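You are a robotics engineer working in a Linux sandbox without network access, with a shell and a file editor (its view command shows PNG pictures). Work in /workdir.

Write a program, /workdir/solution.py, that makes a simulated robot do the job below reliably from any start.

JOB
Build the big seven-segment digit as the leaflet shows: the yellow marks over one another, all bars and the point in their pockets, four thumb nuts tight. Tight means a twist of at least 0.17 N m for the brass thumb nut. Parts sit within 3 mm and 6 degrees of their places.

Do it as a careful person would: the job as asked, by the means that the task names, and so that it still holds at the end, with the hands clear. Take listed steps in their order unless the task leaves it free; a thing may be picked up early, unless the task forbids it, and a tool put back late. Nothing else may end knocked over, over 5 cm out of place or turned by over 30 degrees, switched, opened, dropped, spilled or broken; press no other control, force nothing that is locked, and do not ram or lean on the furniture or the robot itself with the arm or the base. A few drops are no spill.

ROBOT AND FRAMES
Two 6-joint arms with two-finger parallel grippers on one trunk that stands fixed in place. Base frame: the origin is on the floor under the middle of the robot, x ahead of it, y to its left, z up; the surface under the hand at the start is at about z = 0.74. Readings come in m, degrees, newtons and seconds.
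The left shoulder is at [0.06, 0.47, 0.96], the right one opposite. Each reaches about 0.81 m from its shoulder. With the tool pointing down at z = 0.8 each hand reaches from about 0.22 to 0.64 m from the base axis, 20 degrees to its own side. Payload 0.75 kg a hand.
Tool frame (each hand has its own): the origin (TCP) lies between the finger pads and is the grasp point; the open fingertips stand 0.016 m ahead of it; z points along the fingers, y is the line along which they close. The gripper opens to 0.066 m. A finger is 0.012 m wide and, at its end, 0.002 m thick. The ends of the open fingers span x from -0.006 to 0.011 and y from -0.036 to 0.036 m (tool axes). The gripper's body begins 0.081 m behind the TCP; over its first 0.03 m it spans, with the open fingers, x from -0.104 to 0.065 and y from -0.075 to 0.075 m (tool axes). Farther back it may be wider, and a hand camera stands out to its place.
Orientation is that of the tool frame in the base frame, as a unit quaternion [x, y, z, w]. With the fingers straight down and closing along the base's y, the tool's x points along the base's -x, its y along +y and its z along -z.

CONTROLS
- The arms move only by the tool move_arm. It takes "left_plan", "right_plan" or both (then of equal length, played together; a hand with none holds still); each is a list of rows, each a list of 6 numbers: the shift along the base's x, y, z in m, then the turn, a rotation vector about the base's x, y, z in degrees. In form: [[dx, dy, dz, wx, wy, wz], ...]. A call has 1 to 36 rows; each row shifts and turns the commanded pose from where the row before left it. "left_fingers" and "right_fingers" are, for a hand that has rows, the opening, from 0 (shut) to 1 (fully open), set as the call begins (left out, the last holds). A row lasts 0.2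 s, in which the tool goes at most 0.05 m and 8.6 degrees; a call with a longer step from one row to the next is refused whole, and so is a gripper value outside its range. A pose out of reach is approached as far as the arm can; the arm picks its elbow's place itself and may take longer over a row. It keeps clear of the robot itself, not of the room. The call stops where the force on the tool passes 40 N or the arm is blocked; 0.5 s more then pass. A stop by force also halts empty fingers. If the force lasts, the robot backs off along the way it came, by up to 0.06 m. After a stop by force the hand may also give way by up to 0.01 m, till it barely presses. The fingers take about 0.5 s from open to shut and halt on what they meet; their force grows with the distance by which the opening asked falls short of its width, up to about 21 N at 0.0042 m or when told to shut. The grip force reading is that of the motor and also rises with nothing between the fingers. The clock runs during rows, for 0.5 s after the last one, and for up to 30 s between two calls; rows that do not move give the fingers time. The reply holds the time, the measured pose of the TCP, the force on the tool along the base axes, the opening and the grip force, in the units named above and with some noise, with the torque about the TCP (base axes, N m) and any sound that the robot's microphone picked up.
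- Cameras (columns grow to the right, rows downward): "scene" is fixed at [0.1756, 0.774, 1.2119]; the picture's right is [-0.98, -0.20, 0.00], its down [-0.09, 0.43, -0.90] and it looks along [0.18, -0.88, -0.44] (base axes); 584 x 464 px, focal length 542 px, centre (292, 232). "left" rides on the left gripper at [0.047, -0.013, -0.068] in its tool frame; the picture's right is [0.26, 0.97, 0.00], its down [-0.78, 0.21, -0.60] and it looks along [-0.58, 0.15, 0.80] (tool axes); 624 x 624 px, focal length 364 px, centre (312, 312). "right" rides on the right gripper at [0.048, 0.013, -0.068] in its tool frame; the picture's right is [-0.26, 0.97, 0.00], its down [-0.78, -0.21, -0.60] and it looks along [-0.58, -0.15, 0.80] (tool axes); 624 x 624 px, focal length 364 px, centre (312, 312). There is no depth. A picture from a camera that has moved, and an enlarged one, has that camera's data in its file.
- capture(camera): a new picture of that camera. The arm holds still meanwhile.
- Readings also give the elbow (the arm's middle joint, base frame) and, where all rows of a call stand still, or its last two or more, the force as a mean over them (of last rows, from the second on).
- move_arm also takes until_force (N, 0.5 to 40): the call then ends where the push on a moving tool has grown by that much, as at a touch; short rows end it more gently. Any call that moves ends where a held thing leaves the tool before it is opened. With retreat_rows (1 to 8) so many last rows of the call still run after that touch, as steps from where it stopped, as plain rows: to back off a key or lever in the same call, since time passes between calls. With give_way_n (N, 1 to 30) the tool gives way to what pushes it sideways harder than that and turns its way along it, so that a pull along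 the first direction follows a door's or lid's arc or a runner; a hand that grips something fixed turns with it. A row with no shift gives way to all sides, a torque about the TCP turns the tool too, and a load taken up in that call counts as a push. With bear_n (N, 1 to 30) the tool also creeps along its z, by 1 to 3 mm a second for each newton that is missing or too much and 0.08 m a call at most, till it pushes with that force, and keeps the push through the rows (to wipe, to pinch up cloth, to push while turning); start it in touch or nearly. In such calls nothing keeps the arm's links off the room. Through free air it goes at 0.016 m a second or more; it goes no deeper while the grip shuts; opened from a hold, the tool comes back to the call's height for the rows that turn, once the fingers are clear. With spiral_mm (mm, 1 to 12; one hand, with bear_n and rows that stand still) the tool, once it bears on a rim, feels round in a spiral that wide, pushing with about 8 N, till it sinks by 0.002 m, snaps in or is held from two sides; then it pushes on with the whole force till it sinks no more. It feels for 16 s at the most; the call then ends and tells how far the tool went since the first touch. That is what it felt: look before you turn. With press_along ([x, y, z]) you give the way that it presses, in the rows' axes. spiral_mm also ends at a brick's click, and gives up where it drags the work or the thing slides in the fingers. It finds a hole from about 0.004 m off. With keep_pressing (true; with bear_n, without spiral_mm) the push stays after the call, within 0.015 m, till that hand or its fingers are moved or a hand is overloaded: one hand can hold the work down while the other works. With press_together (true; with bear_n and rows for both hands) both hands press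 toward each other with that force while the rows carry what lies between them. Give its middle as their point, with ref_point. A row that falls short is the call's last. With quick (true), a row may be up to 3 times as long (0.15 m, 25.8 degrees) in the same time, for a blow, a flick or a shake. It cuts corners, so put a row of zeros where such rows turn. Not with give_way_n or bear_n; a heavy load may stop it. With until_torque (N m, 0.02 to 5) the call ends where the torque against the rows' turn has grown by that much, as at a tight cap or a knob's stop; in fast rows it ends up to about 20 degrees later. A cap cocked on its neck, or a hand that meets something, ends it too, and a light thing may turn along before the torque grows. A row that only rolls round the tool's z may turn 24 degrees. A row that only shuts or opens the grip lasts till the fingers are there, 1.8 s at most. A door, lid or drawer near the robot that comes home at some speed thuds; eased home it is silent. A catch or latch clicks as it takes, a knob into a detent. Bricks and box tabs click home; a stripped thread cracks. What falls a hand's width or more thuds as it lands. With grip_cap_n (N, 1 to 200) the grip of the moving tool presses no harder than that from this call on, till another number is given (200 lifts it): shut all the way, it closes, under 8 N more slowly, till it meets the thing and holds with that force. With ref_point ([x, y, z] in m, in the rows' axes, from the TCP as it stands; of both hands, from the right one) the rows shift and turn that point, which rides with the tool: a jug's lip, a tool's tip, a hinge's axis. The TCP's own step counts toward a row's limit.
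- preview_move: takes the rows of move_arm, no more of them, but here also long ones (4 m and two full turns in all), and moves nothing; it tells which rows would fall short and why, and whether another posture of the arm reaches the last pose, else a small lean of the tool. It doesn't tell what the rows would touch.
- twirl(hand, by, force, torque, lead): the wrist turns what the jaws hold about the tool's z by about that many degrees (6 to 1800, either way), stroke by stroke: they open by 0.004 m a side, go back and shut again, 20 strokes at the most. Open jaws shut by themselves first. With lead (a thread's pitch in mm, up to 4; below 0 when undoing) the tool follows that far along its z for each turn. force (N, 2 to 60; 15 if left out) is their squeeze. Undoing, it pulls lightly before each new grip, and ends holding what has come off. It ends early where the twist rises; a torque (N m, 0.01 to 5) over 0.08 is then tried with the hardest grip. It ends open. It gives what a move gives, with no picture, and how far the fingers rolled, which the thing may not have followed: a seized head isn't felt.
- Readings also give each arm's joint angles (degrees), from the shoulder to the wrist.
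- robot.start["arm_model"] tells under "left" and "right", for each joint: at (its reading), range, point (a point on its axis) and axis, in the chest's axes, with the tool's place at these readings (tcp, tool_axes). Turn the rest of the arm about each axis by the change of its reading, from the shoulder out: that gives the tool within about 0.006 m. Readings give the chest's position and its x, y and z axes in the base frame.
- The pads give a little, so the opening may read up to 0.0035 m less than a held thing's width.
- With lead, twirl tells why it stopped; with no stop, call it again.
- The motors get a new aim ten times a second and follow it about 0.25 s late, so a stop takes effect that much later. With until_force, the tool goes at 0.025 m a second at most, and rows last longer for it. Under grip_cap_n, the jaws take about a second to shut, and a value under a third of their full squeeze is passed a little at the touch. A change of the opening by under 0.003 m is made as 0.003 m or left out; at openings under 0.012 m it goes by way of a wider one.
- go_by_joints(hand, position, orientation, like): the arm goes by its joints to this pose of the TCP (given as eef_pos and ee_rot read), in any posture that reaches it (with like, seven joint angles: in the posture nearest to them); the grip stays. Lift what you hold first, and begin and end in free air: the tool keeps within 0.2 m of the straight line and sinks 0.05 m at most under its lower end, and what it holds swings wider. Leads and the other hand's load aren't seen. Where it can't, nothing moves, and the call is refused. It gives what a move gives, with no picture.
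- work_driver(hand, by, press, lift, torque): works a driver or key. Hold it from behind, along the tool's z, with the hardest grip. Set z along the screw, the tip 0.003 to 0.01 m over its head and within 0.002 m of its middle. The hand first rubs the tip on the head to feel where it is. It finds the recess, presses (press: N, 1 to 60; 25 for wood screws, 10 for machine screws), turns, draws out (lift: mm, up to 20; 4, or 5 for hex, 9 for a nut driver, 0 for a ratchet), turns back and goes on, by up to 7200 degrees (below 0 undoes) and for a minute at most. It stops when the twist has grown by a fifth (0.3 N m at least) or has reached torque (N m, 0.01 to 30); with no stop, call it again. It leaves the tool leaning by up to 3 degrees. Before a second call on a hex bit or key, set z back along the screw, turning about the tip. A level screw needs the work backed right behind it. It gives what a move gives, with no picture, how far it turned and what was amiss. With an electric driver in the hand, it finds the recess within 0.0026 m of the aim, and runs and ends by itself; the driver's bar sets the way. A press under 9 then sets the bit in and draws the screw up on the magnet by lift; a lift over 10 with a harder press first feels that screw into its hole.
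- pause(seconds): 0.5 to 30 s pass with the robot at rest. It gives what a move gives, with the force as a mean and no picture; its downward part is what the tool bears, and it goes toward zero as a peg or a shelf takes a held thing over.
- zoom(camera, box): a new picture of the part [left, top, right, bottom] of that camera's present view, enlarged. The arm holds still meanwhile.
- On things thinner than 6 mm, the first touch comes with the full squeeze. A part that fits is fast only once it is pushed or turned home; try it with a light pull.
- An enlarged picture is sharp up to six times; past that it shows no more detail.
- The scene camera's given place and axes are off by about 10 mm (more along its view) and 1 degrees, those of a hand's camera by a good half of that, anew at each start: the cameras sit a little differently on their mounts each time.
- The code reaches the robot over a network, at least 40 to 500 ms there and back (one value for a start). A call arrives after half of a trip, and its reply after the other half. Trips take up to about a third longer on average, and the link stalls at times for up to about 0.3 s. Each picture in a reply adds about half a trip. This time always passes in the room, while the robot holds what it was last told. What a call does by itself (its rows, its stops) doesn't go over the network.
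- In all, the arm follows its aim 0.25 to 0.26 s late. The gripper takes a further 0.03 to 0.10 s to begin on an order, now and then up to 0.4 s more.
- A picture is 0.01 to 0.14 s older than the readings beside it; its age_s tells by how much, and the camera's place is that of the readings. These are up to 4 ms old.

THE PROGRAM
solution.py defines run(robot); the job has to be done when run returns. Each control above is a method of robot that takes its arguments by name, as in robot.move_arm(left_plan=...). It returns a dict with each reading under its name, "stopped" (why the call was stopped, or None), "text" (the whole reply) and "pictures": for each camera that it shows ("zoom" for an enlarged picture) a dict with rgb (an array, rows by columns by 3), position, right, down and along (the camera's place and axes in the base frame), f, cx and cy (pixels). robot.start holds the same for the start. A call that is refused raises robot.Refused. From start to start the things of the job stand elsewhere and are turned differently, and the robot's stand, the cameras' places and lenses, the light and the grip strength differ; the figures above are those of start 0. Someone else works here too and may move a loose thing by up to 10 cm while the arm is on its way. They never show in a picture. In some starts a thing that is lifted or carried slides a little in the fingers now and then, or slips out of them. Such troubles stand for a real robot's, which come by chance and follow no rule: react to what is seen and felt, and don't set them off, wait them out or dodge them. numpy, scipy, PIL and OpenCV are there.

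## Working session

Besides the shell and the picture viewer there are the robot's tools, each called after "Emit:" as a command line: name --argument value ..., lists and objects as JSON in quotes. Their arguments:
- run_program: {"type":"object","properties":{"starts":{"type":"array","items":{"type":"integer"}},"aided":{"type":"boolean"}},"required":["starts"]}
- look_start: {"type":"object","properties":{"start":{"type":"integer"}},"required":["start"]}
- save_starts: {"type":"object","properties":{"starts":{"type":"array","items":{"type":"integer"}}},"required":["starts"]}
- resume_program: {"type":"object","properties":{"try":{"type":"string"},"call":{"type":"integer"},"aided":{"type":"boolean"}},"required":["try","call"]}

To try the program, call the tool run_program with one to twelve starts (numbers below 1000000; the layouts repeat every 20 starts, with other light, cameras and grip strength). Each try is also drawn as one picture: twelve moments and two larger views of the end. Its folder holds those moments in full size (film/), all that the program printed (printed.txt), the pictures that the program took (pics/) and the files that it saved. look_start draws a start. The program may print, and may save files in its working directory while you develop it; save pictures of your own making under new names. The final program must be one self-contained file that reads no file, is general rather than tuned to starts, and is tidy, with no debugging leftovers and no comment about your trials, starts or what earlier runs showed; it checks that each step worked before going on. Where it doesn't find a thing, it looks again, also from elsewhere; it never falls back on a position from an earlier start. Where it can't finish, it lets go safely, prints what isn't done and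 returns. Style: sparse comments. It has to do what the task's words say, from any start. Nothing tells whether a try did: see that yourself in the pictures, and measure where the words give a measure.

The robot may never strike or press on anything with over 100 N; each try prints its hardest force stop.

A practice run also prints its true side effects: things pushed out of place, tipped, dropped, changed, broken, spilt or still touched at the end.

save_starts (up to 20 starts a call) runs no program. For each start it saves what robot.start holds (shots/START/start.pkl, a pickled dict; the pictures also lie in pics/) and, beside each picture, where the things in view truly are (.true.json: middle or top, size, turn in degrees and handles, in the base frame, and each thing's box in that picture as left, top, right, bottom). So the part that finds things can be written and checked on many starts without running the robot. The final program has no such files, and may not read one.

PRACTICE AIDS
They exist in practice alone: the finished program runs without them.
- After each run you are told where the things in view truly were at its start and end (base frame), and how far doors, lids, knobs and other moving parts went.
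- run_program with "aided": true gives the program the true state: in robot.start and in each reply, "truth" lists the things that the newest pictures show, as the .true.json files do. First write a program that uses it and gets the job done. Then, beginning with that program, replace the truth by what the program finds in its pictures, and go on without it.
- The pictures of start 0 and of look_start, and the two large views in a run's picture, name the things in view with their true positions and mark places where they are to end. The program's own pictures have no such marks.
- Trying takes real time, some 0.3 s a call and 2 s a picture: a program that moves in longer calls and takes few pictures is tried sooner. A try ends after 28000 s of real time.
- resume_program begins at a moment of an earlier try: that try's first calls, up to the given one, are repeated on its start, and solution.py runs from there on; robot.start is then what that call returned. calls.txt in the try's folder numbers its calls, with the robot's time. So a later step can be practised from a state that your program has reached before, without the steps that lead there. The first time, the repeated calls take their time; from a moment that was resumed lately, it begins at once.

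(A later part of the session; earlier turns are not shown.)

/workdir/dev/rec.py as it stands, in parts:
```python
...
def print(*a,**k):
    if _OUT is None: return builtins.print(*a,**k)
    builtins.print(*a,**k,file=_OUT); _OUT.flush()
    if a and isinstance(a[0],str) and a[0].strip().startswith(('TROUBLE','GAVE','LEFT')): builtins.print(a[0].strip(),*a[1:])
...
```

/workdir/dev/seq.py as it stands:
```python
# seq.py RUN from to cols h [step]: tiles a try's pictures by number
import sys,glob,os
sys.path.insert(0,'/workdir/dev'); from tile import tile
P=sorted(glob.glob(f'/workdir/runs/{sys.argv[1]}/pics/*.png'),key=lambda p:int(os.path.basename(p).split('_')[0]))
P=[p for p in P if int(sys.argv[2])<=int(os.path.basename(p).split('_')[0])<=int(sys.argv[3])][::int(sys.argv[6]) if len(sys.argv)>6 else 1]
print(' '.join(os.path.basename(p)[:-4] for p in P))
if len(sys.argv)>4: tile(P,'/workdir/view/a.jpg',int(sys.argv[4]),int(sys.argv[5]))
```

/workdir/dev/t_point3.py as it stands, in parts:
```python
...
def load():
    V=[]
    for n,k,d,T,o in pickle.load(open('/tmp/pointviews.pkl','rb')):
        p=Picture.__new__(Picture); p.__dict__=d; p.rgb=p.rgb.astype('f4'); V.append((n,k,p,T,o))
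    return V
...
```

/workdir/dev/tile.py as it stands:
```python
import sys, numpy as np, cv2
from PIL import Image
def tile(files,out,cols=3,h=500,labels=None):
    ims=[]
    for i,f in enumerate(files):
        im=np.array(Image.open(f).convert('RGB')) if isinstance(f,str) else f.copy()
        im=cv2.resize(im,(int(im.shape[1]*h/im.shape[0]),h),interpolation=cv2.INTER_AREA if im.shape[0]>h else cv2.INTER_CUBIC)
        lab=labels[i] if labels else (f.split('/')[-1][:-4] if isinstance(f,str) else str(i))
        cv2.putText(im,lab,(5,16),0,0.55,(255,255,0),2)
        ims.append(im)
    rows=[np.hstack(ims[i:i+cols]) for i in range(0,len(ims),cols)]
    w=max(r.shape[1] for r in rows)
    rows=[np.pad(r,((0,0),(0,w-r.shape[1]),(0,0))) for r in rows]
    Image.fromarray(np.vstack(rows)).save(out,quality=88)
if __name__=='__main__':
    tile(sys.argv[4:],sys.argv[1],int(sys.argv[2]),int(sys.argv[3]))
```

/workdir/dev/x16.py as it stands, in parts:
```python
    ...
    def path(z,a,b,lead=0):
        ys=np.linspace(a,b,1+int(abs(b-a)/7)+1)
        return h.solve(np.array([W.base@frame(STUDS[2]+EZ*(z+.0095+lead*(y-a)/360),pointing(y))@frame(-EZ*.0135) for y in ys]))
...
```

View /workdir/runs/047_start800/film.png

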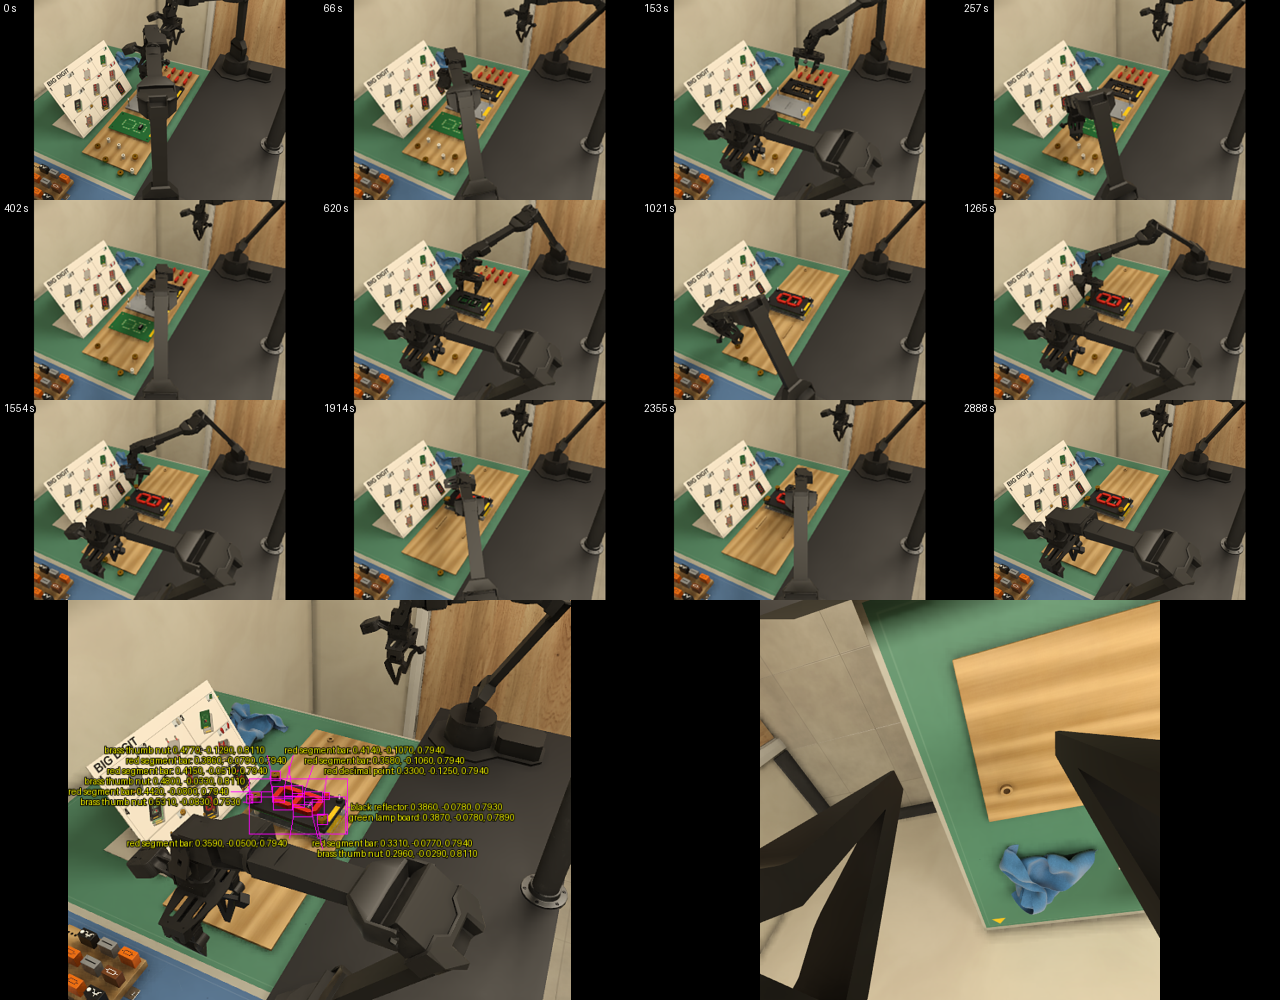

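View /workdir/view/a.jpg

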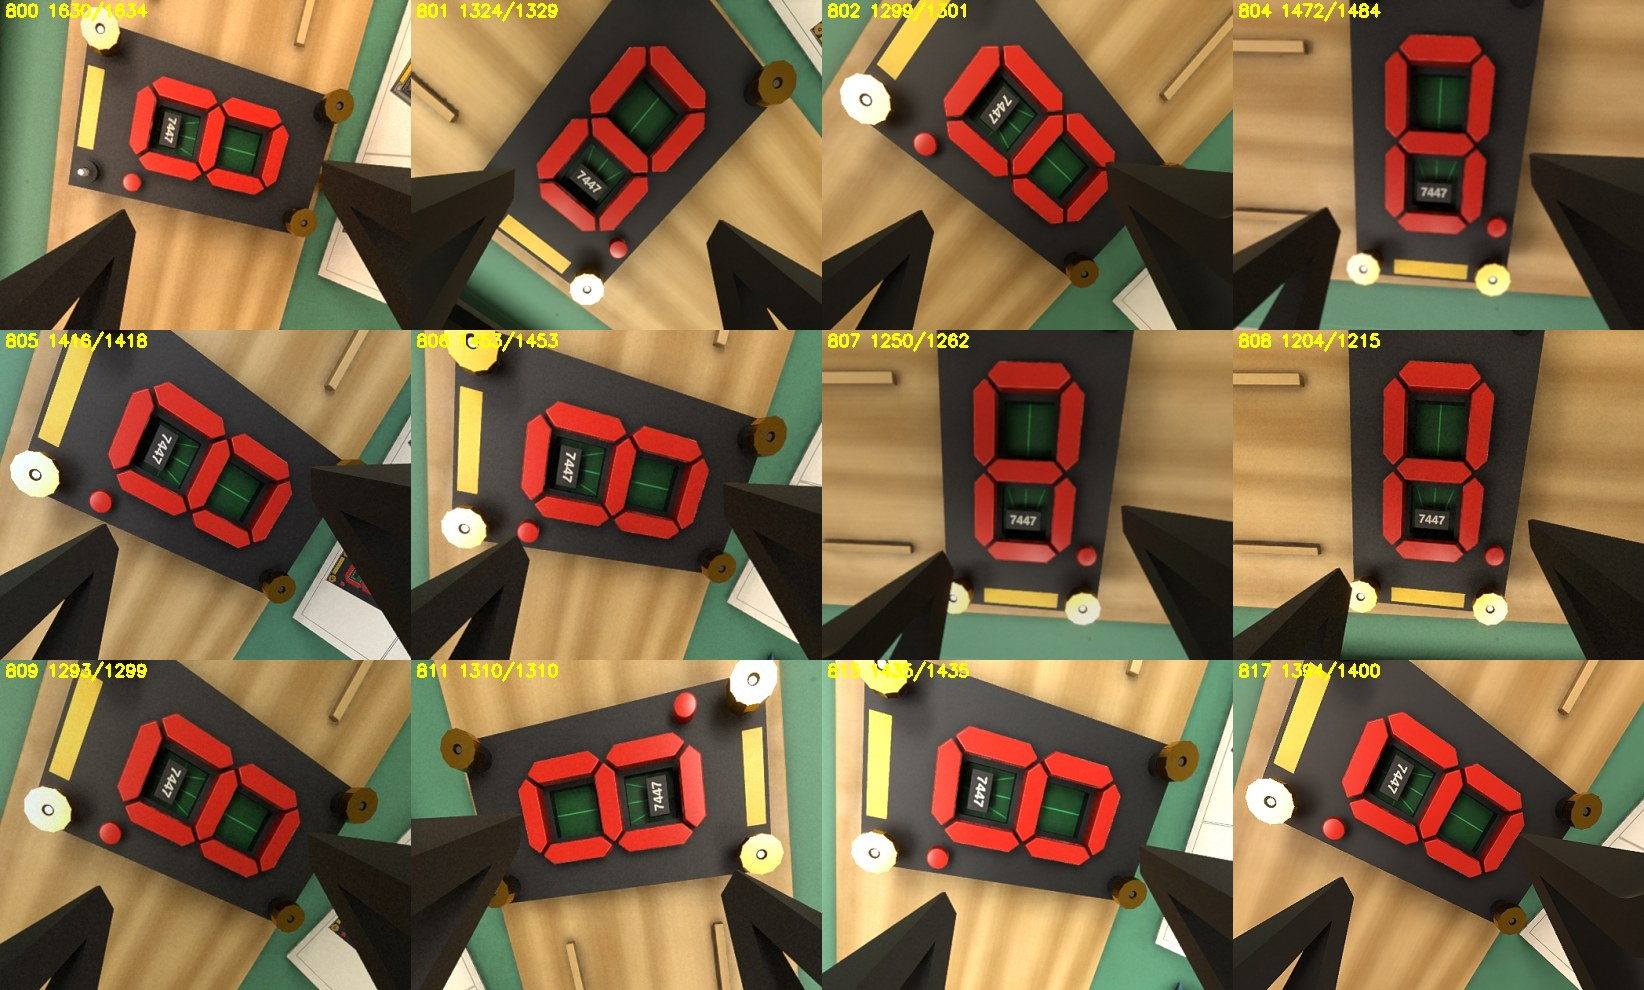

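```bash
cd /workdir && cat src/h_parts.py && python3 - <<'E'
import glob,os,json
P=sorted(glob.glob('/workdir/runs/047_start800/pics/*.json'),key=lambda p:int(os.path.basename(p).split('_')[0]))
print(len(P))
import numpy as np
out=[]
for p in P:
    n=int(os.path.basename(p).split('_')[0])
    if n>480:
        d=json.load(open(p)); pos=np.array(d['position']); 
        out.append(f"{os.path.basename(p)[:-5].replace('_','')[:5]}:{pos[0]:.2f},{pos[1]:.2f},{pos[2]:.2f}")
print(' '.join(out)[:9000])
E
```

```text
def postures(shape):
    """Orientations in which a small part may be found."""
    def around(tilt, axis, span, step):
        return [turn(EZ, yaw) @ turn(axis, tilt) for yaw in range(0, span, step)]
    if shape is SPACER:
        return [np.eye(3)] + around(90, EY, 180, 15) + around(50, EY, 360, 30)
    if shape is NUT:
        return [rotation for tilt in (0, 180) for rotation in around(tilt, EY, 30, 10)] + [
            rotation for tilt in (27, 42, 56, 88) for rotation in around(tilt, EY, 360, 24)]
    if shape is POINT:
        return [np.eye(3), turn(EY, 180)] + around(85, EY, 360, 20)
    return around(0, EX, 180, 8) + around(180, EX, 180, 12) + around(88, EX, 360, 12) + around(45, EX, 360, 12)


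def resting(shape, rotation, middle, floor):
    """The pose with the shape's middle over this place and its lowest corner on the floor."""
    lowest = ((shape.corners - shape.middle) @ rotation[2]).min()
    return frame(np.r_[middle[:2], floor - lowest] - rotation @ shape.middle, rotation)


def standing_out(light, length):
    """How much brighter each pixel is than the brightest streak of this length that runs through it."""
    size, background = int(length) | 1, np.zeros_like(light)
    for heading in np.arange(12) * np.pi / 12:
        end = np.array([np.cos(heading), np.sin(heading)]) * (size // 2)
        ends = [(size // 2 + side * end).round().astype(int) for side in (1, -1)]
        streak = cv2.line(np.zeros((size, size), np.uint8), *ends, 1)
        background = np.maximum(background, cv2.morphologyEx(light, cv2.MORPH_OPEN, streak))
    return np.log((light + 8) / (background + 8))


class PaintMap:
    """A picture's likeness to one paint, at a coarse scale, for matching silhouettes."""
    BORDER = 120

    def __init__(self, picture, paint):
        distance = norm(picture.on_level(picture.size * (0.5, 0.4), TRAY) - picture.eye)
        self.picture, self.zoom = picture, min(1.0, 1500 * min(distance, 0.4) / picture.focal)
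        small = cv2.resize(picture.rgb, None, fx=self.zoom, fy=self.zoom, interpolation=cv2.INTER_AREA)
        small, metre = cv2.GaussianBlur(small, (3, 3), 0.6), picture.focal * self.zoom / min(distance, 0.4)
        alike = likeness(small, paint)
        if paint == PALE:
            _, labels, sizes, _ = cv2.connectedComponentsWithStats((alike > 0.5).astype(np.uint8))
            large = cv2.dilate(((sizes[:, 2:4].max(1) > 0.06 * metre)[labels] & (labels > 0)).astype(np.uint8), None)
            alike = np.where(large, alike * ramp(standing_out(small.mean(2), 0.036 * metre), 0.04, 0.14), alike)
        self.map = np.pad(alike, self.BORDER).astype(np.float32)
        for outline in cv2.findContours((self.map > 0.5).astype(np.uint8), cv2.RETR_LIST, cv2.CHAIN_APPROX_NONE)[0]:
            if 0 < cv2.contourArea(outline, True) < (0.011 * metre) ** 2:
                cv2.fillPoly(self.map, [outline], 1)

    def pixels(self, points):
        return (self.picture.project(points) + 0.5) * self.zoom - 0.5 + self.BORDER

    def source(self, pixels):
        return (np.asarray(pixels) - self.BORDER + 0.5) / self.zoom - 0.5

    def outlines(self, hulls, pose):
        return [cv2.convexHull(self.pixels(apply(pose, hull)).clip(-9e3, 9e3).astype(np.float32))[:, 0] for hull in hulls]

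    def match(self, shape, pose, slack=0):
        """How well the silhouette covers paint and only paint, and the pose moved to where it does so best."""
        outlines = self.outlines(shape.hulls, pose)
        low = np.concatenate(outlines).min(0).astype(int) - 4
        mask = np.zeros(np.minimum(np.concatenate(outlines).max(0).astype(int) + 6 - low, 200)[::-1], np.uint8)
        for outline in outlines:
            cv2.fillConvexPoly(mask, ((outline - low) * 8).astype(np.int32), 1, shift=3)
        (left, top), (height, width) = low - slack, np.array(mask.shape) + 2 * slack
        window = self.map[max(top, 0):top + height, max(left, 0):left + width]
        if window.shape != (height, width):
            return 0.0, pose
        rim = cv2.dilate(mask, np.ones((7, 7), np.uint8)) - cv2.dilate(mask, np.ones((3, 3), np.uint8))
        template = (mask / max(mask.sum(), 1) - 0.8 * rim / max(rim.sum(), 1)).astype(np.float32)
        _, score, _, where = cv2.minMaxLoc(cv2.matchTemplate(window, template, cv2.TM_CCORR))
        middle = apply(pose, shape.middle)
        return score, moved(pose, self.picture.on_level(self.source(self.pixels(middle) + where - slack), middle[2]) - middle)

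    def erase(self, hulls, pose):
        if self.picture.local(apply(pose, np.concatenate(hulls)))[:, 2].min() > 0.01:
            for outline in self.outlines(hulls, pose):
                cv2.fillConvexPoly(self.map, outline.round().astype(np.int32), 0)
                cv2.polylines(self.map, [outline.round().astype(np.int32)], True, 0, 4)


def fit_resting(world, shape, pictures, guess, leeway, others=()):
    """Fits a part that lies on something: its lowest corner stays at the height that it has in the guess."""
    floor, flat = apply(guess, shape.corners)[:, 2].min(), abs(guess[2, 2]) > 0.995
    fit, tilt = None, 0.3 if flat else 10
    for reaches in ((leeway, leeway * 0.6, 0.8), (0.8, 0.4, 0.25)):
        fit = Fit(shape, pictures, guess, (6, 6, 0.5, tilt, tilt, 12), reaches, others, start=fit and fit.pose)
        guess = resting(shape, (guess if flat else fit.pose)[:3, :3], apply(fit.pose, shape.middle), floor)
    if shape in (SPACER, POINT):
        x, y, _ = fit.pose[:3, 2]
        heading = yaw_of(guess) if flat else math.degrees(math.atan2(y, x))
        fit.pose[:3, :3] = guess[:3, :3] if flat else turn(EZ, heading) @ turn(EY, tilt_of(fit.pose))
    corners = apply(fit.pose, shape.corners)
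    inset = apply(fit.pose, shape.middle + 0.75 * (shape.corners - shape.middle))
    fit.afloat = abs((corners[:, 2] - world.floor(inset)).min())
    return fit


def identify(world, paints, shapes, pixel):
    """The best fit of any of these shapes, in any posture, around a pixel."""
    picture, best = paints.picture, None
    spot = picture.on_level(pixel, TRAY + 0.012)
    spot = picture.on_level(pixel, world.floor(spot) + 0.012)
    for floor in set(world.floor(spot + raised(circle(0, 0, 16, 6), 0)).round(3)):
        guesses = []
        for shape in shapes:
            for rotation in postures(shape):
                guess = resting(shape, rotation, spot, floor)
                middle = apply(guess, shape.middle)
                guess = moved(guess, picture.on_level(pixel, middle[2]) - middle)
                guesses.append((*paints.match(shape, guess, 24 if shape is BAR else 10), shape))
        guesses = sorted((entry for entry in guesses if entry[0] > 0.3), key=lambda entry: -entry[0])
        upright = [entry for entry in guesses if entry[1][2, 2] > 0.99][:3]
        if SPACER in shapes:
            upright.append((0, frame(picture.on_level(pixel, floor + SPACER.height) - EZ * SPACER.height), SPACER))
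        for _, guess, shape in upright + [entry for entry in guesses[:8] if entry[1][2, 2] < 0.99]:
            fit = fit_resting(world, shape, [picture], guess, 2.5)
            fit.cover = paints.match(shape, fit.pose)[0]
            fit.merit = fit.support + 0.6 * fit.cover + 0.04 * (guess[2, 2] > 0.99) - 0.15 * ramp(fit.afloat, 0.003, 0.008)
            if best is None or fit.merit > best.merit:
                best = fit
    return best


def parts_in(world, picture, shapes):
    """Fits of the loose small parts of these shapes, all of one paint, that the picture shows whole."""
    paints, found = PaintMap(picture, shapes[0].paint), []
    for thing in world.things:
        if thing.seat is not None and thing.shape in shapes:
            paints.erase(thing.shape.hulls, thing.pose)
        elif thing.shape in PLATES and BAR not in shapes:
            paints.erase([thing.shape.points[thing.shape.paints == GOLD]], thing.pose)
            if SPACER in shapes and thing.shape is not REFLECTOR:
                paints.erase(thing.shape.hulls[1:], thing.pose)
    tried = np.zeros(paints.map.shape, np.uint8)
    for _ in range(60):
        solid = cv2.morphologyEx((paints.map > 0.5).astype(np.uint8), cv2.MORPH_CLOSE, np.ones((3, 3), np.uint8))
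        solid = cv2.morphologyEx(solid, cv2.MORPH_OPEN, np.ones((5, 5), np.uint8))
        _, thickness, _, pixel = cv2.minMaxLoc(cv2.distanceTransform(solid, cv2.DIST_L2, 3) * (tried == 0))
        if thickness < 2:
            break
        labels = cv2.connectedComponents(solid)[1]
        blob = labels == labels[pixel[::-1]]
        spot = picture.on_level(paints.source(pixel), TRAY + 0.012)
        pixel_size = picture.local(spot)[2] / picture.focal / paints.zoom
        x, y, _ = apply(inv(world.base), spot)
        sprawls = np.ptp(np.argwhere(blob), axis=0).max() * pixel_size > (0.16 if BAR in shapes else 0.07)
        if sprawls or not (-0.24 < x < (0.16 if -0.15 < y < 0.33 else 0.24) and -0.47 < y < 0.5):
            tried[blob] = 1
            continue
        cv2.circle(tried, pixel, int(np.clip(0.011 / pixel_size, 3, 60)), 1, -1)
        fit = identify(world, paints, shapes, paints.source(pixel)) if thickness * pixel_size > 0.003 else None
        covers = fit and fit.cover > (0.3 if fit.shape is SPACER and fit.support > 0.65 else 0.5)
        if covers and fit.support > 0.55 and fit.matches > 25:
            paints.erase(fit.shape.hulls, fit.pose)
            if in_view(picture, fit, 1.5 if fit.shape is POINT else 1.05):
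                found.append(fit)
    return found


def in_view(picture, thing, swell, others=()):
    """Whether the picture shows the whole of a thing's place, swollen by this factor."""
    shape = thing.shape
    return picture.shows(apply(thing.pose, shape.middle + swell * (shape.cloud[::5] - shape.middle)), others).all()
235
488ri:0.37,-0.04,0.91 498ri:0.37,-0.04,0.88 501ri:0.37,-0.04,0.92 505zo:0.41,-0.40,0.91 508zo:0.39,-0.46,0.90 519ri:0.37,-0.09,0.91 530ri:0.37,-0.10,0.88 533ri:0.36,-0.10,0.93 537zo:0.35,-0.40,0.90 540zo:0.34,-0.46,0.90 551ri:0.31,-0.04,0.91 561ri:0.31,-0.04,0.88 564ri:0.31,-0.04,0.92 568zo:0.30,-0.40,0.91 571zo:0.31,-0.37,0.89 582ri:0.40,-0.12,0.91 590ri:0.41,-0.12,0.88 593ri:0.41,-0.12,0.93 596zo:0.45,-0.42,0.91 600zo:0.44,-0.48,0.90 611ri:0.34,-0.08,0.91 618ri:0.34,-0.08,0.88 621ri:0.34,-0.08,0.93 625zo:0.48,0.26,0.90 629zo:0.48,0.32,0.86 640le:0.42,0.01,0.91 649le:0.42,0.01,0.88 652le:0.42,0.01,0.92 660ri:0.42,-0.06,0.91 673ri:0.49,-0.09,0.88 681ri:0.49,-0.10,0.88 688ri:0.49,-0.10,0.88 696ri:0.49,-0.09,0.88 705ri:0.49,-0.10,0.87 713ri:0.49,-0.10,0.87 720ri:0.49,-0.10,0.87 729ri:0.48,-0.10,0.87 736ri:0.48,-0.10,0.87 746ri:0.45,-0.09,0.87 750ri:0.45,-0.09,0.87 757ri:0.46,-0.09,0.87 762ri:0.46,-0.09,0.87 766ri:0.43,-0.08,0.87 770ri:0.45,-0.09,0.87 775ri:0.42,-0.06,0.91 780zo:0.31,0.24,0.90 783zo:0.31,0.28,0.89 794le:0.29,-0.03,0.88 802le:0.29,-0.03,0.84 807zo:0.29,-0.02,0.90 814zo:0.31,-0.02,0.89 825ri:0.48,-0.17,0.93 868ri:0.48,-0.17,0.93 932ri:0.48,-0.17,0.93 986ri:0.42,-0.26,0.88 994ri:0.42,-0.26,0.84 999ri:0.39,-0.10,1.05 1002z:0.44,-0.22,0.90 1005z:0.38,-0.22,0.89 1020r:0.42,-0.10,1.05 1022r:0.50,-0.14,0.97 1024r:0.52,-0.15,1.02 1028z:0.41,0.30,0.90 1031z:0.34,0.24,0.83 1043l:0.41,-0.07,0.87 1117l:0.41,-0.07,0.87 1184l:0.41,-0.07,0.87 1242l:0.41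,-0.07,0.84 1245l:0.41,-0.07,0.89 1252r:0.44,-0.14,0.92 1264r:0.53,-0.13,0.89 1271r:0.53,-0.13,0.89 1277r:0.53,-0.13,0.89 1283r:0.53,-0.13,0.89 1289r:0.53,-0.13,0.89 1294r:0.43,-0.11,0.89 1301r:0.47,-0.17,0.89 1309r:0.46,-0.17,0.89 1319r:0.45,-0.16,0.89 1326r:0.46,-0.17,0.89 1330r:0.46,-0.17,0.89 1334r:0.44,-0.15,0.89 1338r:0.44,-0.15,0.89 1342r:0.45,-0.16,0.89 1346r:0.46,-0.17,0.89 1351r:0.44,-0.15,0.93 1356z:0.32,0.33,0.89 1359z:0.32,0.27,0.88 1370l:0.30,-0.07,0.93 1379l:0.31,-0.08,0.90 1382l:0.31,-0.08,0.95 1386l:0.27,0.01,0.92 1398l:0.30,-0.08,0.89 1404l:0.30,-0.08,0.89 1410l:0.30,-0.08,0.89 1417l:0.30,-0.08,0.89 1423l:0.30,-0.08,0.89 1428l:0.30,0.02,0.89 1435l:0.25,-0.03,0.89 1442l:0.25,-0.02,0.89 1455l:0.25,-0.02,0.89 1459l:0.25,-0.02,0.89 1463l:0.26,0.01,0.89 1467l:0.25,-0.00,0.89 1473l:0.27,0.01,0.93 1482r:0.36,-0.11,1.04 1484r:0.31,-0.12,0.97 1486r:0.22,-0.11,0.95 1488r:0.48,-0.08,1.02 1494r:0.36,-0.11,1.04 1496r:0.31,-0.12,0.97 1498r:0.22,-0.11,0.96 1500r:0.48,-0.08,1.02 1506r:0.36,-0.11,1.04 1508r:0.31,-0.12,0.97 1510r:0.22,-0.11,0.96 1512r:0.48,-0.08,1.02 1518r:0.36,-0.11,1.04 1520r:0.31,-0.12,0.97 1522r:0.22,-0.11,0.95 1524r:0.48,-0.08,1.02 1531r:0.36,-0.11,1.04 1533r:0.31,-0.12,0.97 1535r:0.49,-0.11,1.02 1541r:0.36,-0.11,1.04 1543r:0.31,-0.12,0.97 1545r:0.49,-0.11,1.02 1551r:0.36,-0.11,1.04 1553r:0.31,-0.12,0.97 1555r:0.49,-0.11,1.02 1561r:0.36,-0.11,1.04 1563r:0.31,-0.12,0.97 1565r:0.22,-0.11,0.95 1567r:0.48,-0.08,1.02 1573r:0.36,-0.11,1.04 1575r:0.31,-0.12,0.97 1577r:0.22,-0.11,0.96 1579r:0.48,-0.08,1.02 1586r:0.36,-0.11,1.04 1588r:0.31,-0.12,0.97 1590r:0.49,-0.11,1.02 1596r:0.36,-0.11,1.04 1598r:0.31,-0.12,0.97 1600r:0.49,-0.11,1.02 1606r:0.36,-0.11,1.04 1608r:0.31,-0.12,0.97 1610r:0.22,-0.11,0.95 1612r:0.48,-0.08,1.02 1618r:0.36,-0.11,1.04 1620r:0.31,-0.12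,0.97 1622r:0.22,-0.11,0.95 1624r:0.48,-0.08,1.02 1630r:0.36,-0.11,1.04 1632r:0.31,-0.12,0.97 1634r:0.49,-0.10,1.02
```

```bash
cd /workdir/dev && python3 seq.py 047_start800 775 1031 5 330 && python3 - <<'E'
L=[l.split() for l in open('/workdir/runs/047_start800/calls.txt')]
print(L[0])
print(' '.join(f"{l[0]}:{l[1]}{'' if l[3]=='move_arm' else ' '+l[3]}" for l in L if l[0].isdigit() and 715<=int(l[0])<=985 and l[3]!='move_arm'))
E
```

```text
775_right 780_zoom 783_zoom 794_left 802_left 807_zoom 814_zoom 825_right 868_right 932_right 986_right 994_right 999_right 1002_zoom 1005_zoom 1020_right 1022_right 1024_right 1028_zoom 1031_zoom
['1', '0.9', 's', 'go_by_joints']
716:1342.2 capture 721:1348.2 capture 726:1368.0 zoom 728:1375.3 go_by_joints 729:1375.4 zoom 740:1398.0 capture 747:1404.2 capture 752:1409.9 zoom 758:1437.7 go_by_joints 759:1437.8 zoom 770:1453.0 capture 812:1495.0 capture 875:1558.7 capture 925:1610.2 go_by_joints 927:1612.2 go_by_joints 929:1618.7 capture 937:1625.9 capture 942:1634.8 capture 944:1638.4 zoom 946:1645.1 go_by_joints 947:1645.2 zoom 958:1665.3 go_by_joints 959:1666.1 go_by_joints 962:1670.8 capture 964:1673.4 capture 966:1675.3 capture 970:1694.0 zoom 972:1702.6 go_by_joints 973:1702.7 zoom 984:1726.1 capture
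```

View /workdir/view/a.jpg

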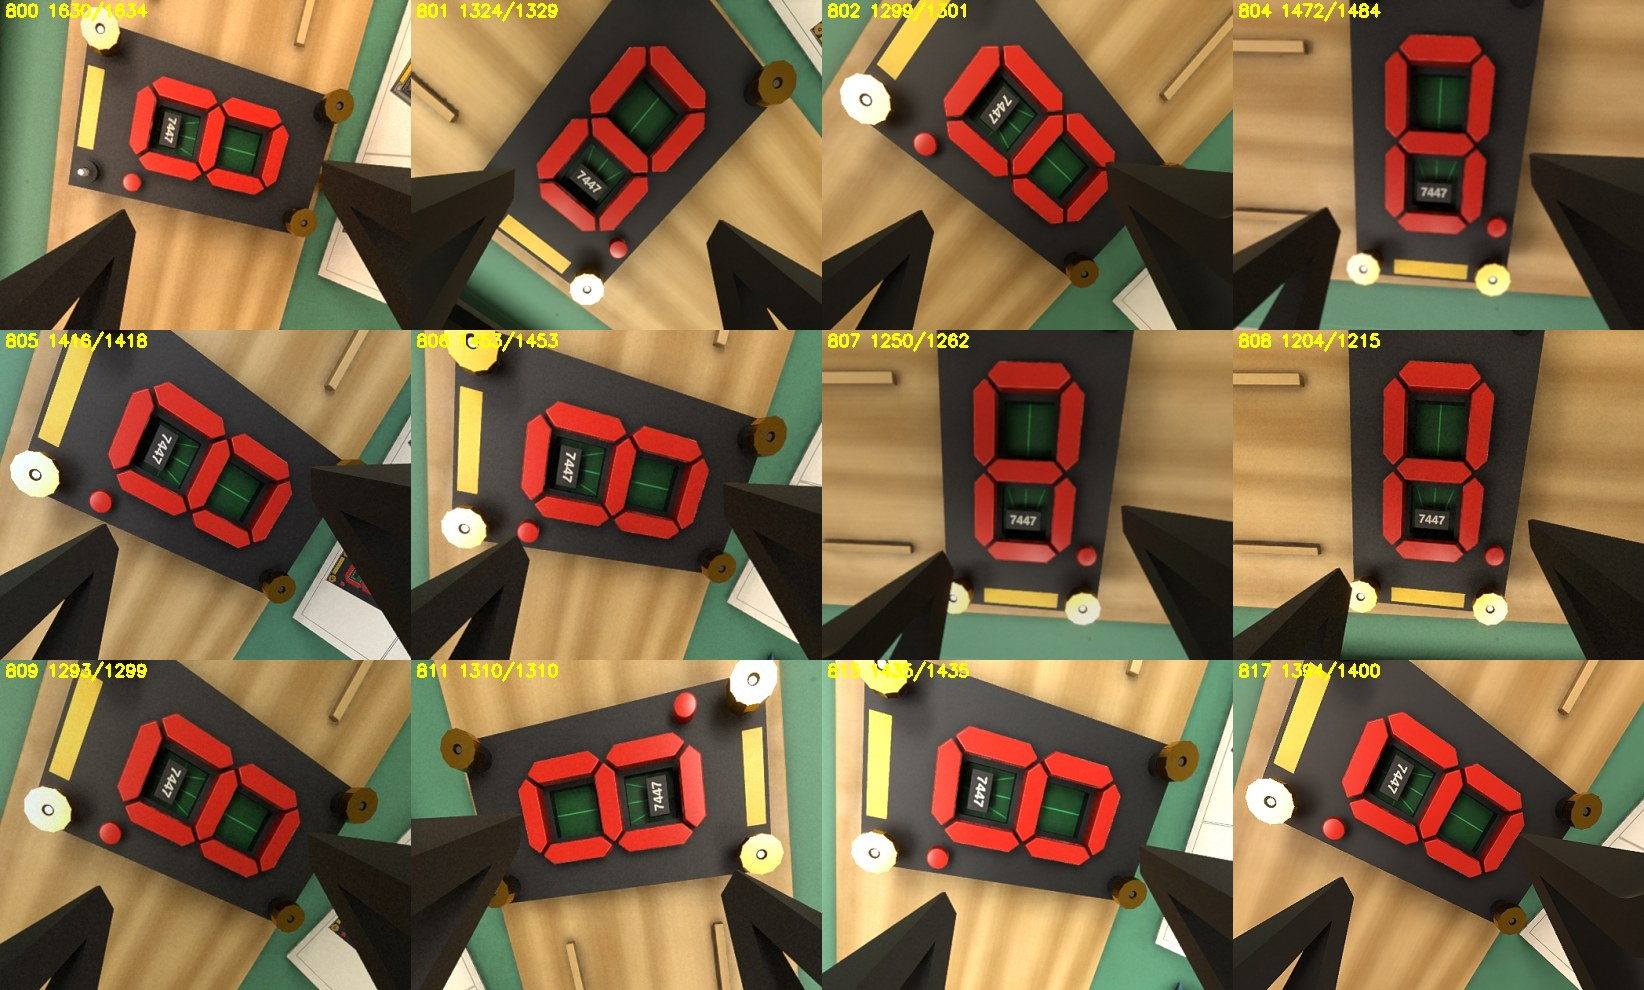

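```bash
cd /workdir; python3 - <<'E'
import glob,os,json
for d in sorted(glob.glob('/workdir/runs/04[27]_*')+glob.glob('/workdir/runs/038_*')):
    P=sorted(glob.glob(d+'/pics/*.json'),key=lambda p:int(os.path.basename(p).split('_')[0]))
    N=[int(os.path.basename(p).split('_')[0]) for p in P]
    o=[]
    for p,a,b in zip(P,N,N[1:]):
        if b-a>=32:
            pos=json.load(open(p))['position']; o.append(f"{a}+{b-a}{os.path.basename(p).split('_')[1][0]}({pos[0]:.2f},{pos[1]:.2f})")
    print(d[-12:],N[-1],' '.join(o)[:400])
E
cat dev/lib.py | head -60; ls shots | tr '\n' ' '
```

```text
038_start600 1178 221+37l(0.34,-0.01) 276+32l(0.24,-0.07)
038_start601 1081 
038_start602 1224 94+44l(0.42,0.02)
038_start603 1395 95+32l(0.51,0.07) 234+32l(0.41,-0.02) 671+44l(0.51,0.07)
038_start604 1435 94+35l(0.51,0.07)
038_start605 1305 
038_start606 1376 230+32l(0.44,0.01)
038_start607 1260 259+38l(0.36,-0.06)
038_start608 1300 141+36l(0.41,-0.02)
038_start609 1360 94+54l(0.54,0.02) 335+41l(0.27,-0.04)
038_start610 1556 140+41r(0.54,-0.07) 233+54r(0.55,-0.16) 305+35l(0.46,-0.02)
038_start611 1383 133+131l(0.46,0.01)
042_start743 1284 261+45l(0.35,-0.02)
042_start744 4085 95+32l(0.51,0.07) 181+90r(0.51,-0.11) 516+56r(0.51,-0.01) 572+92r(0.51,-0.01) 690+271r(0.57,-0.04) 961+272r(0.57,-0.04) 1233+323r(0.57,-0.04) 1582+361r(0.57,-0.04) 1943+280r(0.57,-0.04) 2223+200r(0.57,-0.04) 2450+93r(0.57,-0.06) 2546+51r(0.57,-0.05) 2616+169r(0.51,-0.01) 2804+148r(0.45,0.01) 2971+46r(0.52,-0.02) 3036+45r(0.54,-0.08) 3250+34l(0.59,0.04) 3545+133r(0.52,-0.10)
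042_start746 1369 95+33l(0.51,0.07)
042_start750 1549 270+33l(0.46,-0.02) 357+47r(0.51,-0.16)
042_start752 1400 313+37l(0.38,-0.09)
042_start753 1112 
042_start754 1355 172+39r(0.60,-0.10)
042_start755 1247 136+73r(0.51,-0.08) 209+64r(0.51,-0.08) 273+67r(0.51,-0.08) 376+33r(0.59,-0.05) 580+32r(0.47,-0.13)
042_start756 1515 94+34l(0.47,0.06) 175+34r(0.47,-0.12) 278+46l(0.30,-0.03) 1060+34r(0.56,-0.10)
042_start757 1354 95+32l(0.51,0.07) 182+32r(0.56,-0.11)
042_start758 1201 146+34l(0.53,-0.01)
042_start759 1327 132+33r(0.51,-0.08)
047_start800 1634 825+43r(0.48,-0.17) 868+64r(0.48,-0.17) 932+54r(0.48,-0.17) 1043+74l(0.41,-0.07) 1117+67l(0.41,-0.07) 1184+58l(0.41,-0.07)
047_start801 1329 107+41l(0.52,0.08) 256+135l(0.35,0.05)
047_start802 1301 172+39r(0.49,-0.08) 536+37r(0.31,-0.12)
047_start804 1484 147+32l(0.57,0.03) 319+36l(0.41,-0.05) 745+33l(0.51,0.07)
047_start805 1418 130+32r(0.47,-0.12)
047_start806 1453 97+39l(0.51,0.07) 213+83r(0.50,-0.09) 381+40l(0.35,-0.02) 786+53l(0.51,0.07)
047_start807 1262 
047_start808 1215 
047_start809 1299 96+81l(0.54,0.03)
047_start811 1310 95+35l(0.54,0.05)
047_start815 1435 225+48r(0.59,-0.15)
047_start817 1400 275+77l(0.34,-0.02)
import glob,pickle,json,sys,time,os
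for _f in sorted(glob.glob('/workdir/src/*.py')): exec(compile(open(_f).read(),_f,'exec'))
exec(open('/workdir/dev/rec.py').read())
LOG.append(('',{},{}))
from PIL import Image
from tile import tile
np.set_printoptions(suppress=True,linewidth=220,precision=2)
class FakeRobot:
    def __init__(s,start):
        s.start=start
        for p in start['pictures'].values(): p.setdefault('rgb',np.zeros((624,624,3),'u1')+np.array([22,19,14],'u1'))
def loadrun(name):
    """log entries with rgb attached (lazy path)"""
    d=f'/workdir/runs/{name}'; L=pickle.load(open(d+'/log.pkl','rb'))
    F=[f for f in sorted(glob.glob(d+'/pics/*.png'),key=lambda f:int(os.path.basename(f).split('_')[0])) if not os.path.basename(f).startswith('000_')]
    P=[r for n,k,r in L[1:] if r['pictures']]
    for f,r in zip(F[::-1],P[::-1]): r["file"]=f
    return L,P
def data(r):
    d=dict(list(r['pictures'].values())[0]); d['rgb']=np.array(Image.open(r['file']).convert('RGB')); return d
def overlay(pic,items,gain=1.2,fingers=None,im=None):
    im=np.clip(pic.rgb*gain,0,255).astype('u1') if im is None else im
    for shape,pose,*col in items:
        c,o=visible_edges(shape,pose,pic)
        for u in pic.project(apply(pose,shape.points[c])): cv2.circle(im,(int(u[0]*16),int(u[1]*16)),14,col[0] if col else (255,0,255),-1,cv2.LINE_AA,4)
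    return im
def picof(a,r):
    d=data(r); q=a.refined(r['q'],camera_pose(d)@inv(a.nominal_mount),2e-4)
    return a.placed(d,q,r['width'])
def calib_run(name,verbose=True):
    L,P=loadrun(name); rb=FakeRobot(L[0][2]); A={s:Hand(rb,s,World()) for s in ('left','right')}; plates={}; out=[]
    for side,a in A.items():
        pics=[picof(a,r) for r in P if r.get('tag')=='cal' and r['side']==side]
        S=[]
        for p in pics:
            for sh,f in plates_in(p,(BASE,BOARD,REFLECTOR)).items(): S.append(Sighting(p,f)); plates.setdefault(sh,f.pose)
        m=calibrate(a,S,plates,side=='right',False); n0=len(S)
        for reaches in (COARSE[1:],FINE):
            pics=[a.placed(p.data,p.q,.066) for p in pics]; S=[]; F=[]
            for p in pics:
                for sh,g in plates.items():
                    f=Fit(sh,[p],g,(5,5,5,1.5,1.5,1.5),reaches)
                    if f.support>.6 and f.matches>70: S.append(Sighting(p,f)); F.append((p,f))
            m2=calibrate(a,S,plates,side=='right',True)
        out+=[(a.placed(p.data,p.q,.066),f.shape) for p,f in F]
        if verbose: print(name[9:],side[0],n0,len(S),'mis',np.median(m).round(1),m.max().round(1),'|',np.median(m2).round(1),m2.max().round(1),'off',np.degrees(a.offset),'cam',gap(a.mount,a.nominal_mount)*np.repeat([1000,57.3],3),'sh',a.shift*1000)
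    if verbose: print('    ',*[(sh.name[:4],(p[:3,3]*1000).round(1).tolist(),np.degrees(rotvec(p)).round(2).tolist()) for sh,p in plates.items()])
    return A,plates,P,out
RUNS=[os.path.basename(f) for f in sorted(glob.glob('/workdir/runs/012*'))]

def cal_cached(name):
    f=f'/workdir/runs/{name}/cal.pkl'
    if not os.path.exists(f):
        A,plates,P,out=calib_run(name); pickle.dump(({s:(a.offset,a.mount,a.shift) for s,a in A.items()},{s.name:p for s,p in plates.items()}),open(f,'wb'))
    c,pl=pickle.load(open(f,'rb')); L,P=loadrun(name); rb=FakeRobot(L[0][2]); A={s:Hand(rb,s,World()) for s in c}
    for s in c: A[s].offset,A[s].mount,A[s].shift=c[s]
    return A,{s:pl[s.name] for s in (BASE,BOARD,REFLECTOR)},P,L
def drawhull(im,pic,pts,col=(0,255,255)):
    l=pic.local(pts); H=ConvexHull(pts); E=[]
    for a,b in itertools.combinations(range(len(pts)),2):
0 1 10 11 12 13 14 15 16 17 18 19 2 3 303 4 401 402 403 404 405 406 407 408 409 410 411 412 413 414 415 416 417 418 419 420 421 422 423 424 425 426 427 428 429 430 431 432 433 434 435 436 437 438 439 440 441 442 443 444 445 446 447 448 449 450 451 452 453 454 455 456 457 458 459 5 6 7 755 8 9 
```

Emit:
save_starts --starts '[800]'

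```text
shots/800: start.pkl, pics/000_scene.true.json, pics/000_right.true.json, pics/000_left.true.json
```

```bash
cd /workdir/dev && python3 seq.py 047_start800 1 95 && cat ../src/f_vision.py | sed -n 60,169p && sed -n 1,169p ../src/c_shapes.py | grep -n -i -A8 'NUT =\|STUDS =' | head -60
```

```text
009_left 012_left 014_left 017_left 020_left 023_left 026_left 030_left 033_left 036_left 038_left 044_right 046_right 050_right 054_right 057_right 059_right 063_right 065_right 068_right 070_right 073_right 077_zoom 080_zoom 094_left

    def project(self, points):
        local = self.local(points)
        return local[..., :2] / np.maximum(local[..., 2:], 1e-3) * self.focal + self.centre

    def rays(self, pixels):
        flat = (np.asarray(pixels, float) - self.centre) / self.focal
        return np.concatenate([flat, np.ones_like(flat[..., :1])], -1) @ self.pose[:3, :3].T

    def on_level(self, pixels, z):
        """Where the rays through these pixels meet the level z."""
        rays = self.rays(pixels)
        return self.eye + rays * (z - self.eye[2]) / np.minimum(rays[..., 2:], -1e-3)

    def shows(self, points, also=(), margin=0.7 * MM):
        pixels = self.project(points)
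        inside = (pixels > 3).all(1) & (pixels < self.size - 4).all(1)
        inside[inside] = ~hidden(self.eye, points[inside], [*self.blockers, *also], margin)
        return inside

    def sample(self, pixels):
        pixels = pixels.astype(np.float32)
        return cv2.remap(self.rgb, pixels[..., 0], pixels[..., 1], cv2.INTER_LINEAR, borderMode=cv2.BORDER_REPLICATE)

    def colours_at(self, points):
        points = points[self.shows(points)]
        return self.sample(self.project(points)[None])[0] if len(points) else np.zeros((0, 3))

    def finger_colour(self):
        grid = np.mgrid[:self.size[0]:6, :self.size[1]:6].reshape(2, -1).T
        x, y = grid[hidden(self.eye, self.eye + 0.2 * self.rays(grid), self.blockers, -2 * MM)].T
        colours = self.rgb[y, x]
        return colours[colours.mean(1) <= np.percentile(colours.mean(1), 70)].mean(0)


def visible_edges(shape, pose, picture, others=()):
    """The model's edge points that the picture can show, and which of them lie on an outline."""
    eye = apply(inv(pose), picture.eye)
    toward = unit(eye - shape.points)
    a, b = (shape.face_a * toward).sum(1), (shape.face_b * toward).sum(1)
    outline = (a * b < 0) | (shape.kinds == 2)
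    chosen = np.flatnonzero(np.where(shape.kinds == 0, outline, np.maximum(a, b) > 0.1))
    chosen = chosen[picture.shows(apply(pose, shape.points[chosen]), others)]
    chosen = chosen[~hidden(eye, shape.points[chosen], shape.solids, -0.15 * MM)]
    return chosen, outline[chosen]


def find_edges(shape, pose, picture, chosen, outline, reach):
    """Looks across each edge for its image: the offsets in pixels, their quality and how the pose moves them."""
    points = apply(pose, shape.points[chosen])
    pixels, local = picture.project(points), picture.local(points)
    along = unit(picture.project(points + 1e-4 * shape.tangents[chosen] @ pose[:3, :3].T) - pixels)
    across = np.c_[along[:, 1], -along[:, 0]]
    inward = picture.project(points + 1e-4 * shape.inward[chosen] @ pose[:3, :3].T) - pixels
    across *= np.where((inward * across).sum(1) > 0, -1, 1)[:, None]
    scale = picture.focal / local[:, 2]
    width = max(reach * np.median(scale), 1.2)
    stride = max(0.5, width / 8)
    offsets = np.arange(-round(2.5 * width / stride) - 7, round(2.5 * width / stride) + 8) * stride
    line = pixels[:, None] + across[:, None] * offsets[:, None]
    colours = sum(picture.sample(line + along[:, None] * shift) for shift in (-1.5, 0, 1.5)) / 3
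    colours = cv2.GaussianBlur(colours, (7, 1), 1.2)
    slope = np.linalg.norm(np.gradient(colours, axis=1), axis=2)
    inner, outer = np.roll(colours, 4, 1), np.roll(colours, -4, 1)
    quality = ramp(np.linalg.norm(inner - outer, axis=2) / (colours.mean(2) + 40), 0.04, 0.25)
    for paint in set(shape.paints[chosen]) - {ANY}:
        rows = shape.paints[chosen] == paint
        within, without = likeness(inner[rows], paint), likeness(outer[rows], paint)
        match = np.where(outline[rows, None], within * (1 - 0.7 * without), np.maximum(within, without))
        quality[rows] *= 0.08 + 0.92 * ramp(match, 0.05, 0.7)
    quality *= (slope > np.roll(slope, 1, 1)) & (slope >= np.roll(slope, -1, 1))
    quality[:, :4] = quality[:, -4:] = 0
    rows, best = np.arange(len(chosen)), (quality * np.exp(-0.5 * (offsets / width) ** 2)).argmax(1).clip(1, None)
    before, peak, after = (slope[rows, best + k] for k in (-1, 0, 1))
    found = offsets[best] + stride * np.clip((before - after) / np.minimum(2 * (before + after) - 4 * peak, -1e-6), -1, 1)
    push = np.c_[across, -(across * local[:, :2]).sum(1) / local[:, 2]] * scale[:, None] @ picture.pose[:3, :3].T
    noise = np.hypot(0.3, 0.1 * MM * scale)
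    jacobian = np.c_[push, np.cross(points - pose[:3, 3], push), outline]
    return np.c_[found / noise, quality[rows, best], np.maximum(0.35 * width / noise, 1.5), jacobian / noise[:, None]]


class Fit:
    """A model's pose as fitted to pictures; support is the share of its edges that were found there.

    Bright paint may bleed over its outline, by about `glow` pixels.
    """

    def __init__(self, shape, pictures, guess, spread, reaches, others=(), axes=np.eye(3), start=None, glow=0.001):
        self.shape, self.pose = shape, guess if start is None else start
        self.support, self.matches, self.knowledge = 0.0, 0.0, np.zeros((7, 7))
        scaled = block_diag(axes.T, axes.T, 1) / np.r_[np.array(spread) * np.repeat([MM, np.pi / 180], 3), glow][:, None]
        prior = scaled.T @ scaled
        for reach in reaches:
            seen = [(picture, *visible_edges(shape, self.pose, picture, others)) for picture in pictures]
            found = [find_edges(shape, self.pose, *view, reach * MM) for view in seen if len(view[1]) > 3]
            if not found:
                self.support, self.matches = 0.0, 0.0
                break
            table = np.concatenate(found)
            (offset, quality, tolerance), jacobian = table[:, :3].T, table[:, 3:]
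            step, pull = np.zeros(7), prior @ np.r_[gap(guess, self.pose), 0]
            for _ in range(6):
                weight = quality / (1 + ((offset - jacobian @ step) / tolerance) ** 2)
                weight *= min(1, 25 * len(found) / (weight.sum() + 1e-9)) / (tolerance / 1.5)
                self.knowledge = jacobian.T @ (jacobian * weight[:, None])
                step = np.linalg.solve(self.knowledge + prior, jacobian.T @ (weight * offset) + pull)
            self.pose = nudged(self.pose, step[:6])
            self.glow = step[6]  #dbg
            self.matches = (np.sqrt(quality) * (np.abs(offset - jacobian @ step) < 3)).sum()
            self.support = self.matches / len(table)
84:STUDS = np.array([(x, y, 0) for x in (92, -92) for y in (48, -48)]) * MM
85-CROSS_BARS = [(56, 0), (0, 0), (-56, 0)]
86-UPRIGHT_BARS = [(28, 28), (28, -28), (-28, 28), (-28, -28)]
87-POINT_PLACE = (-56, -48)
88-CHIP_X = -34
89-
90-
91-def plate_face(z, windows=False):
92-    grid = np.array(list(itertools.product(range(-100, 101, 8), range(-56, 57, 8))))
```

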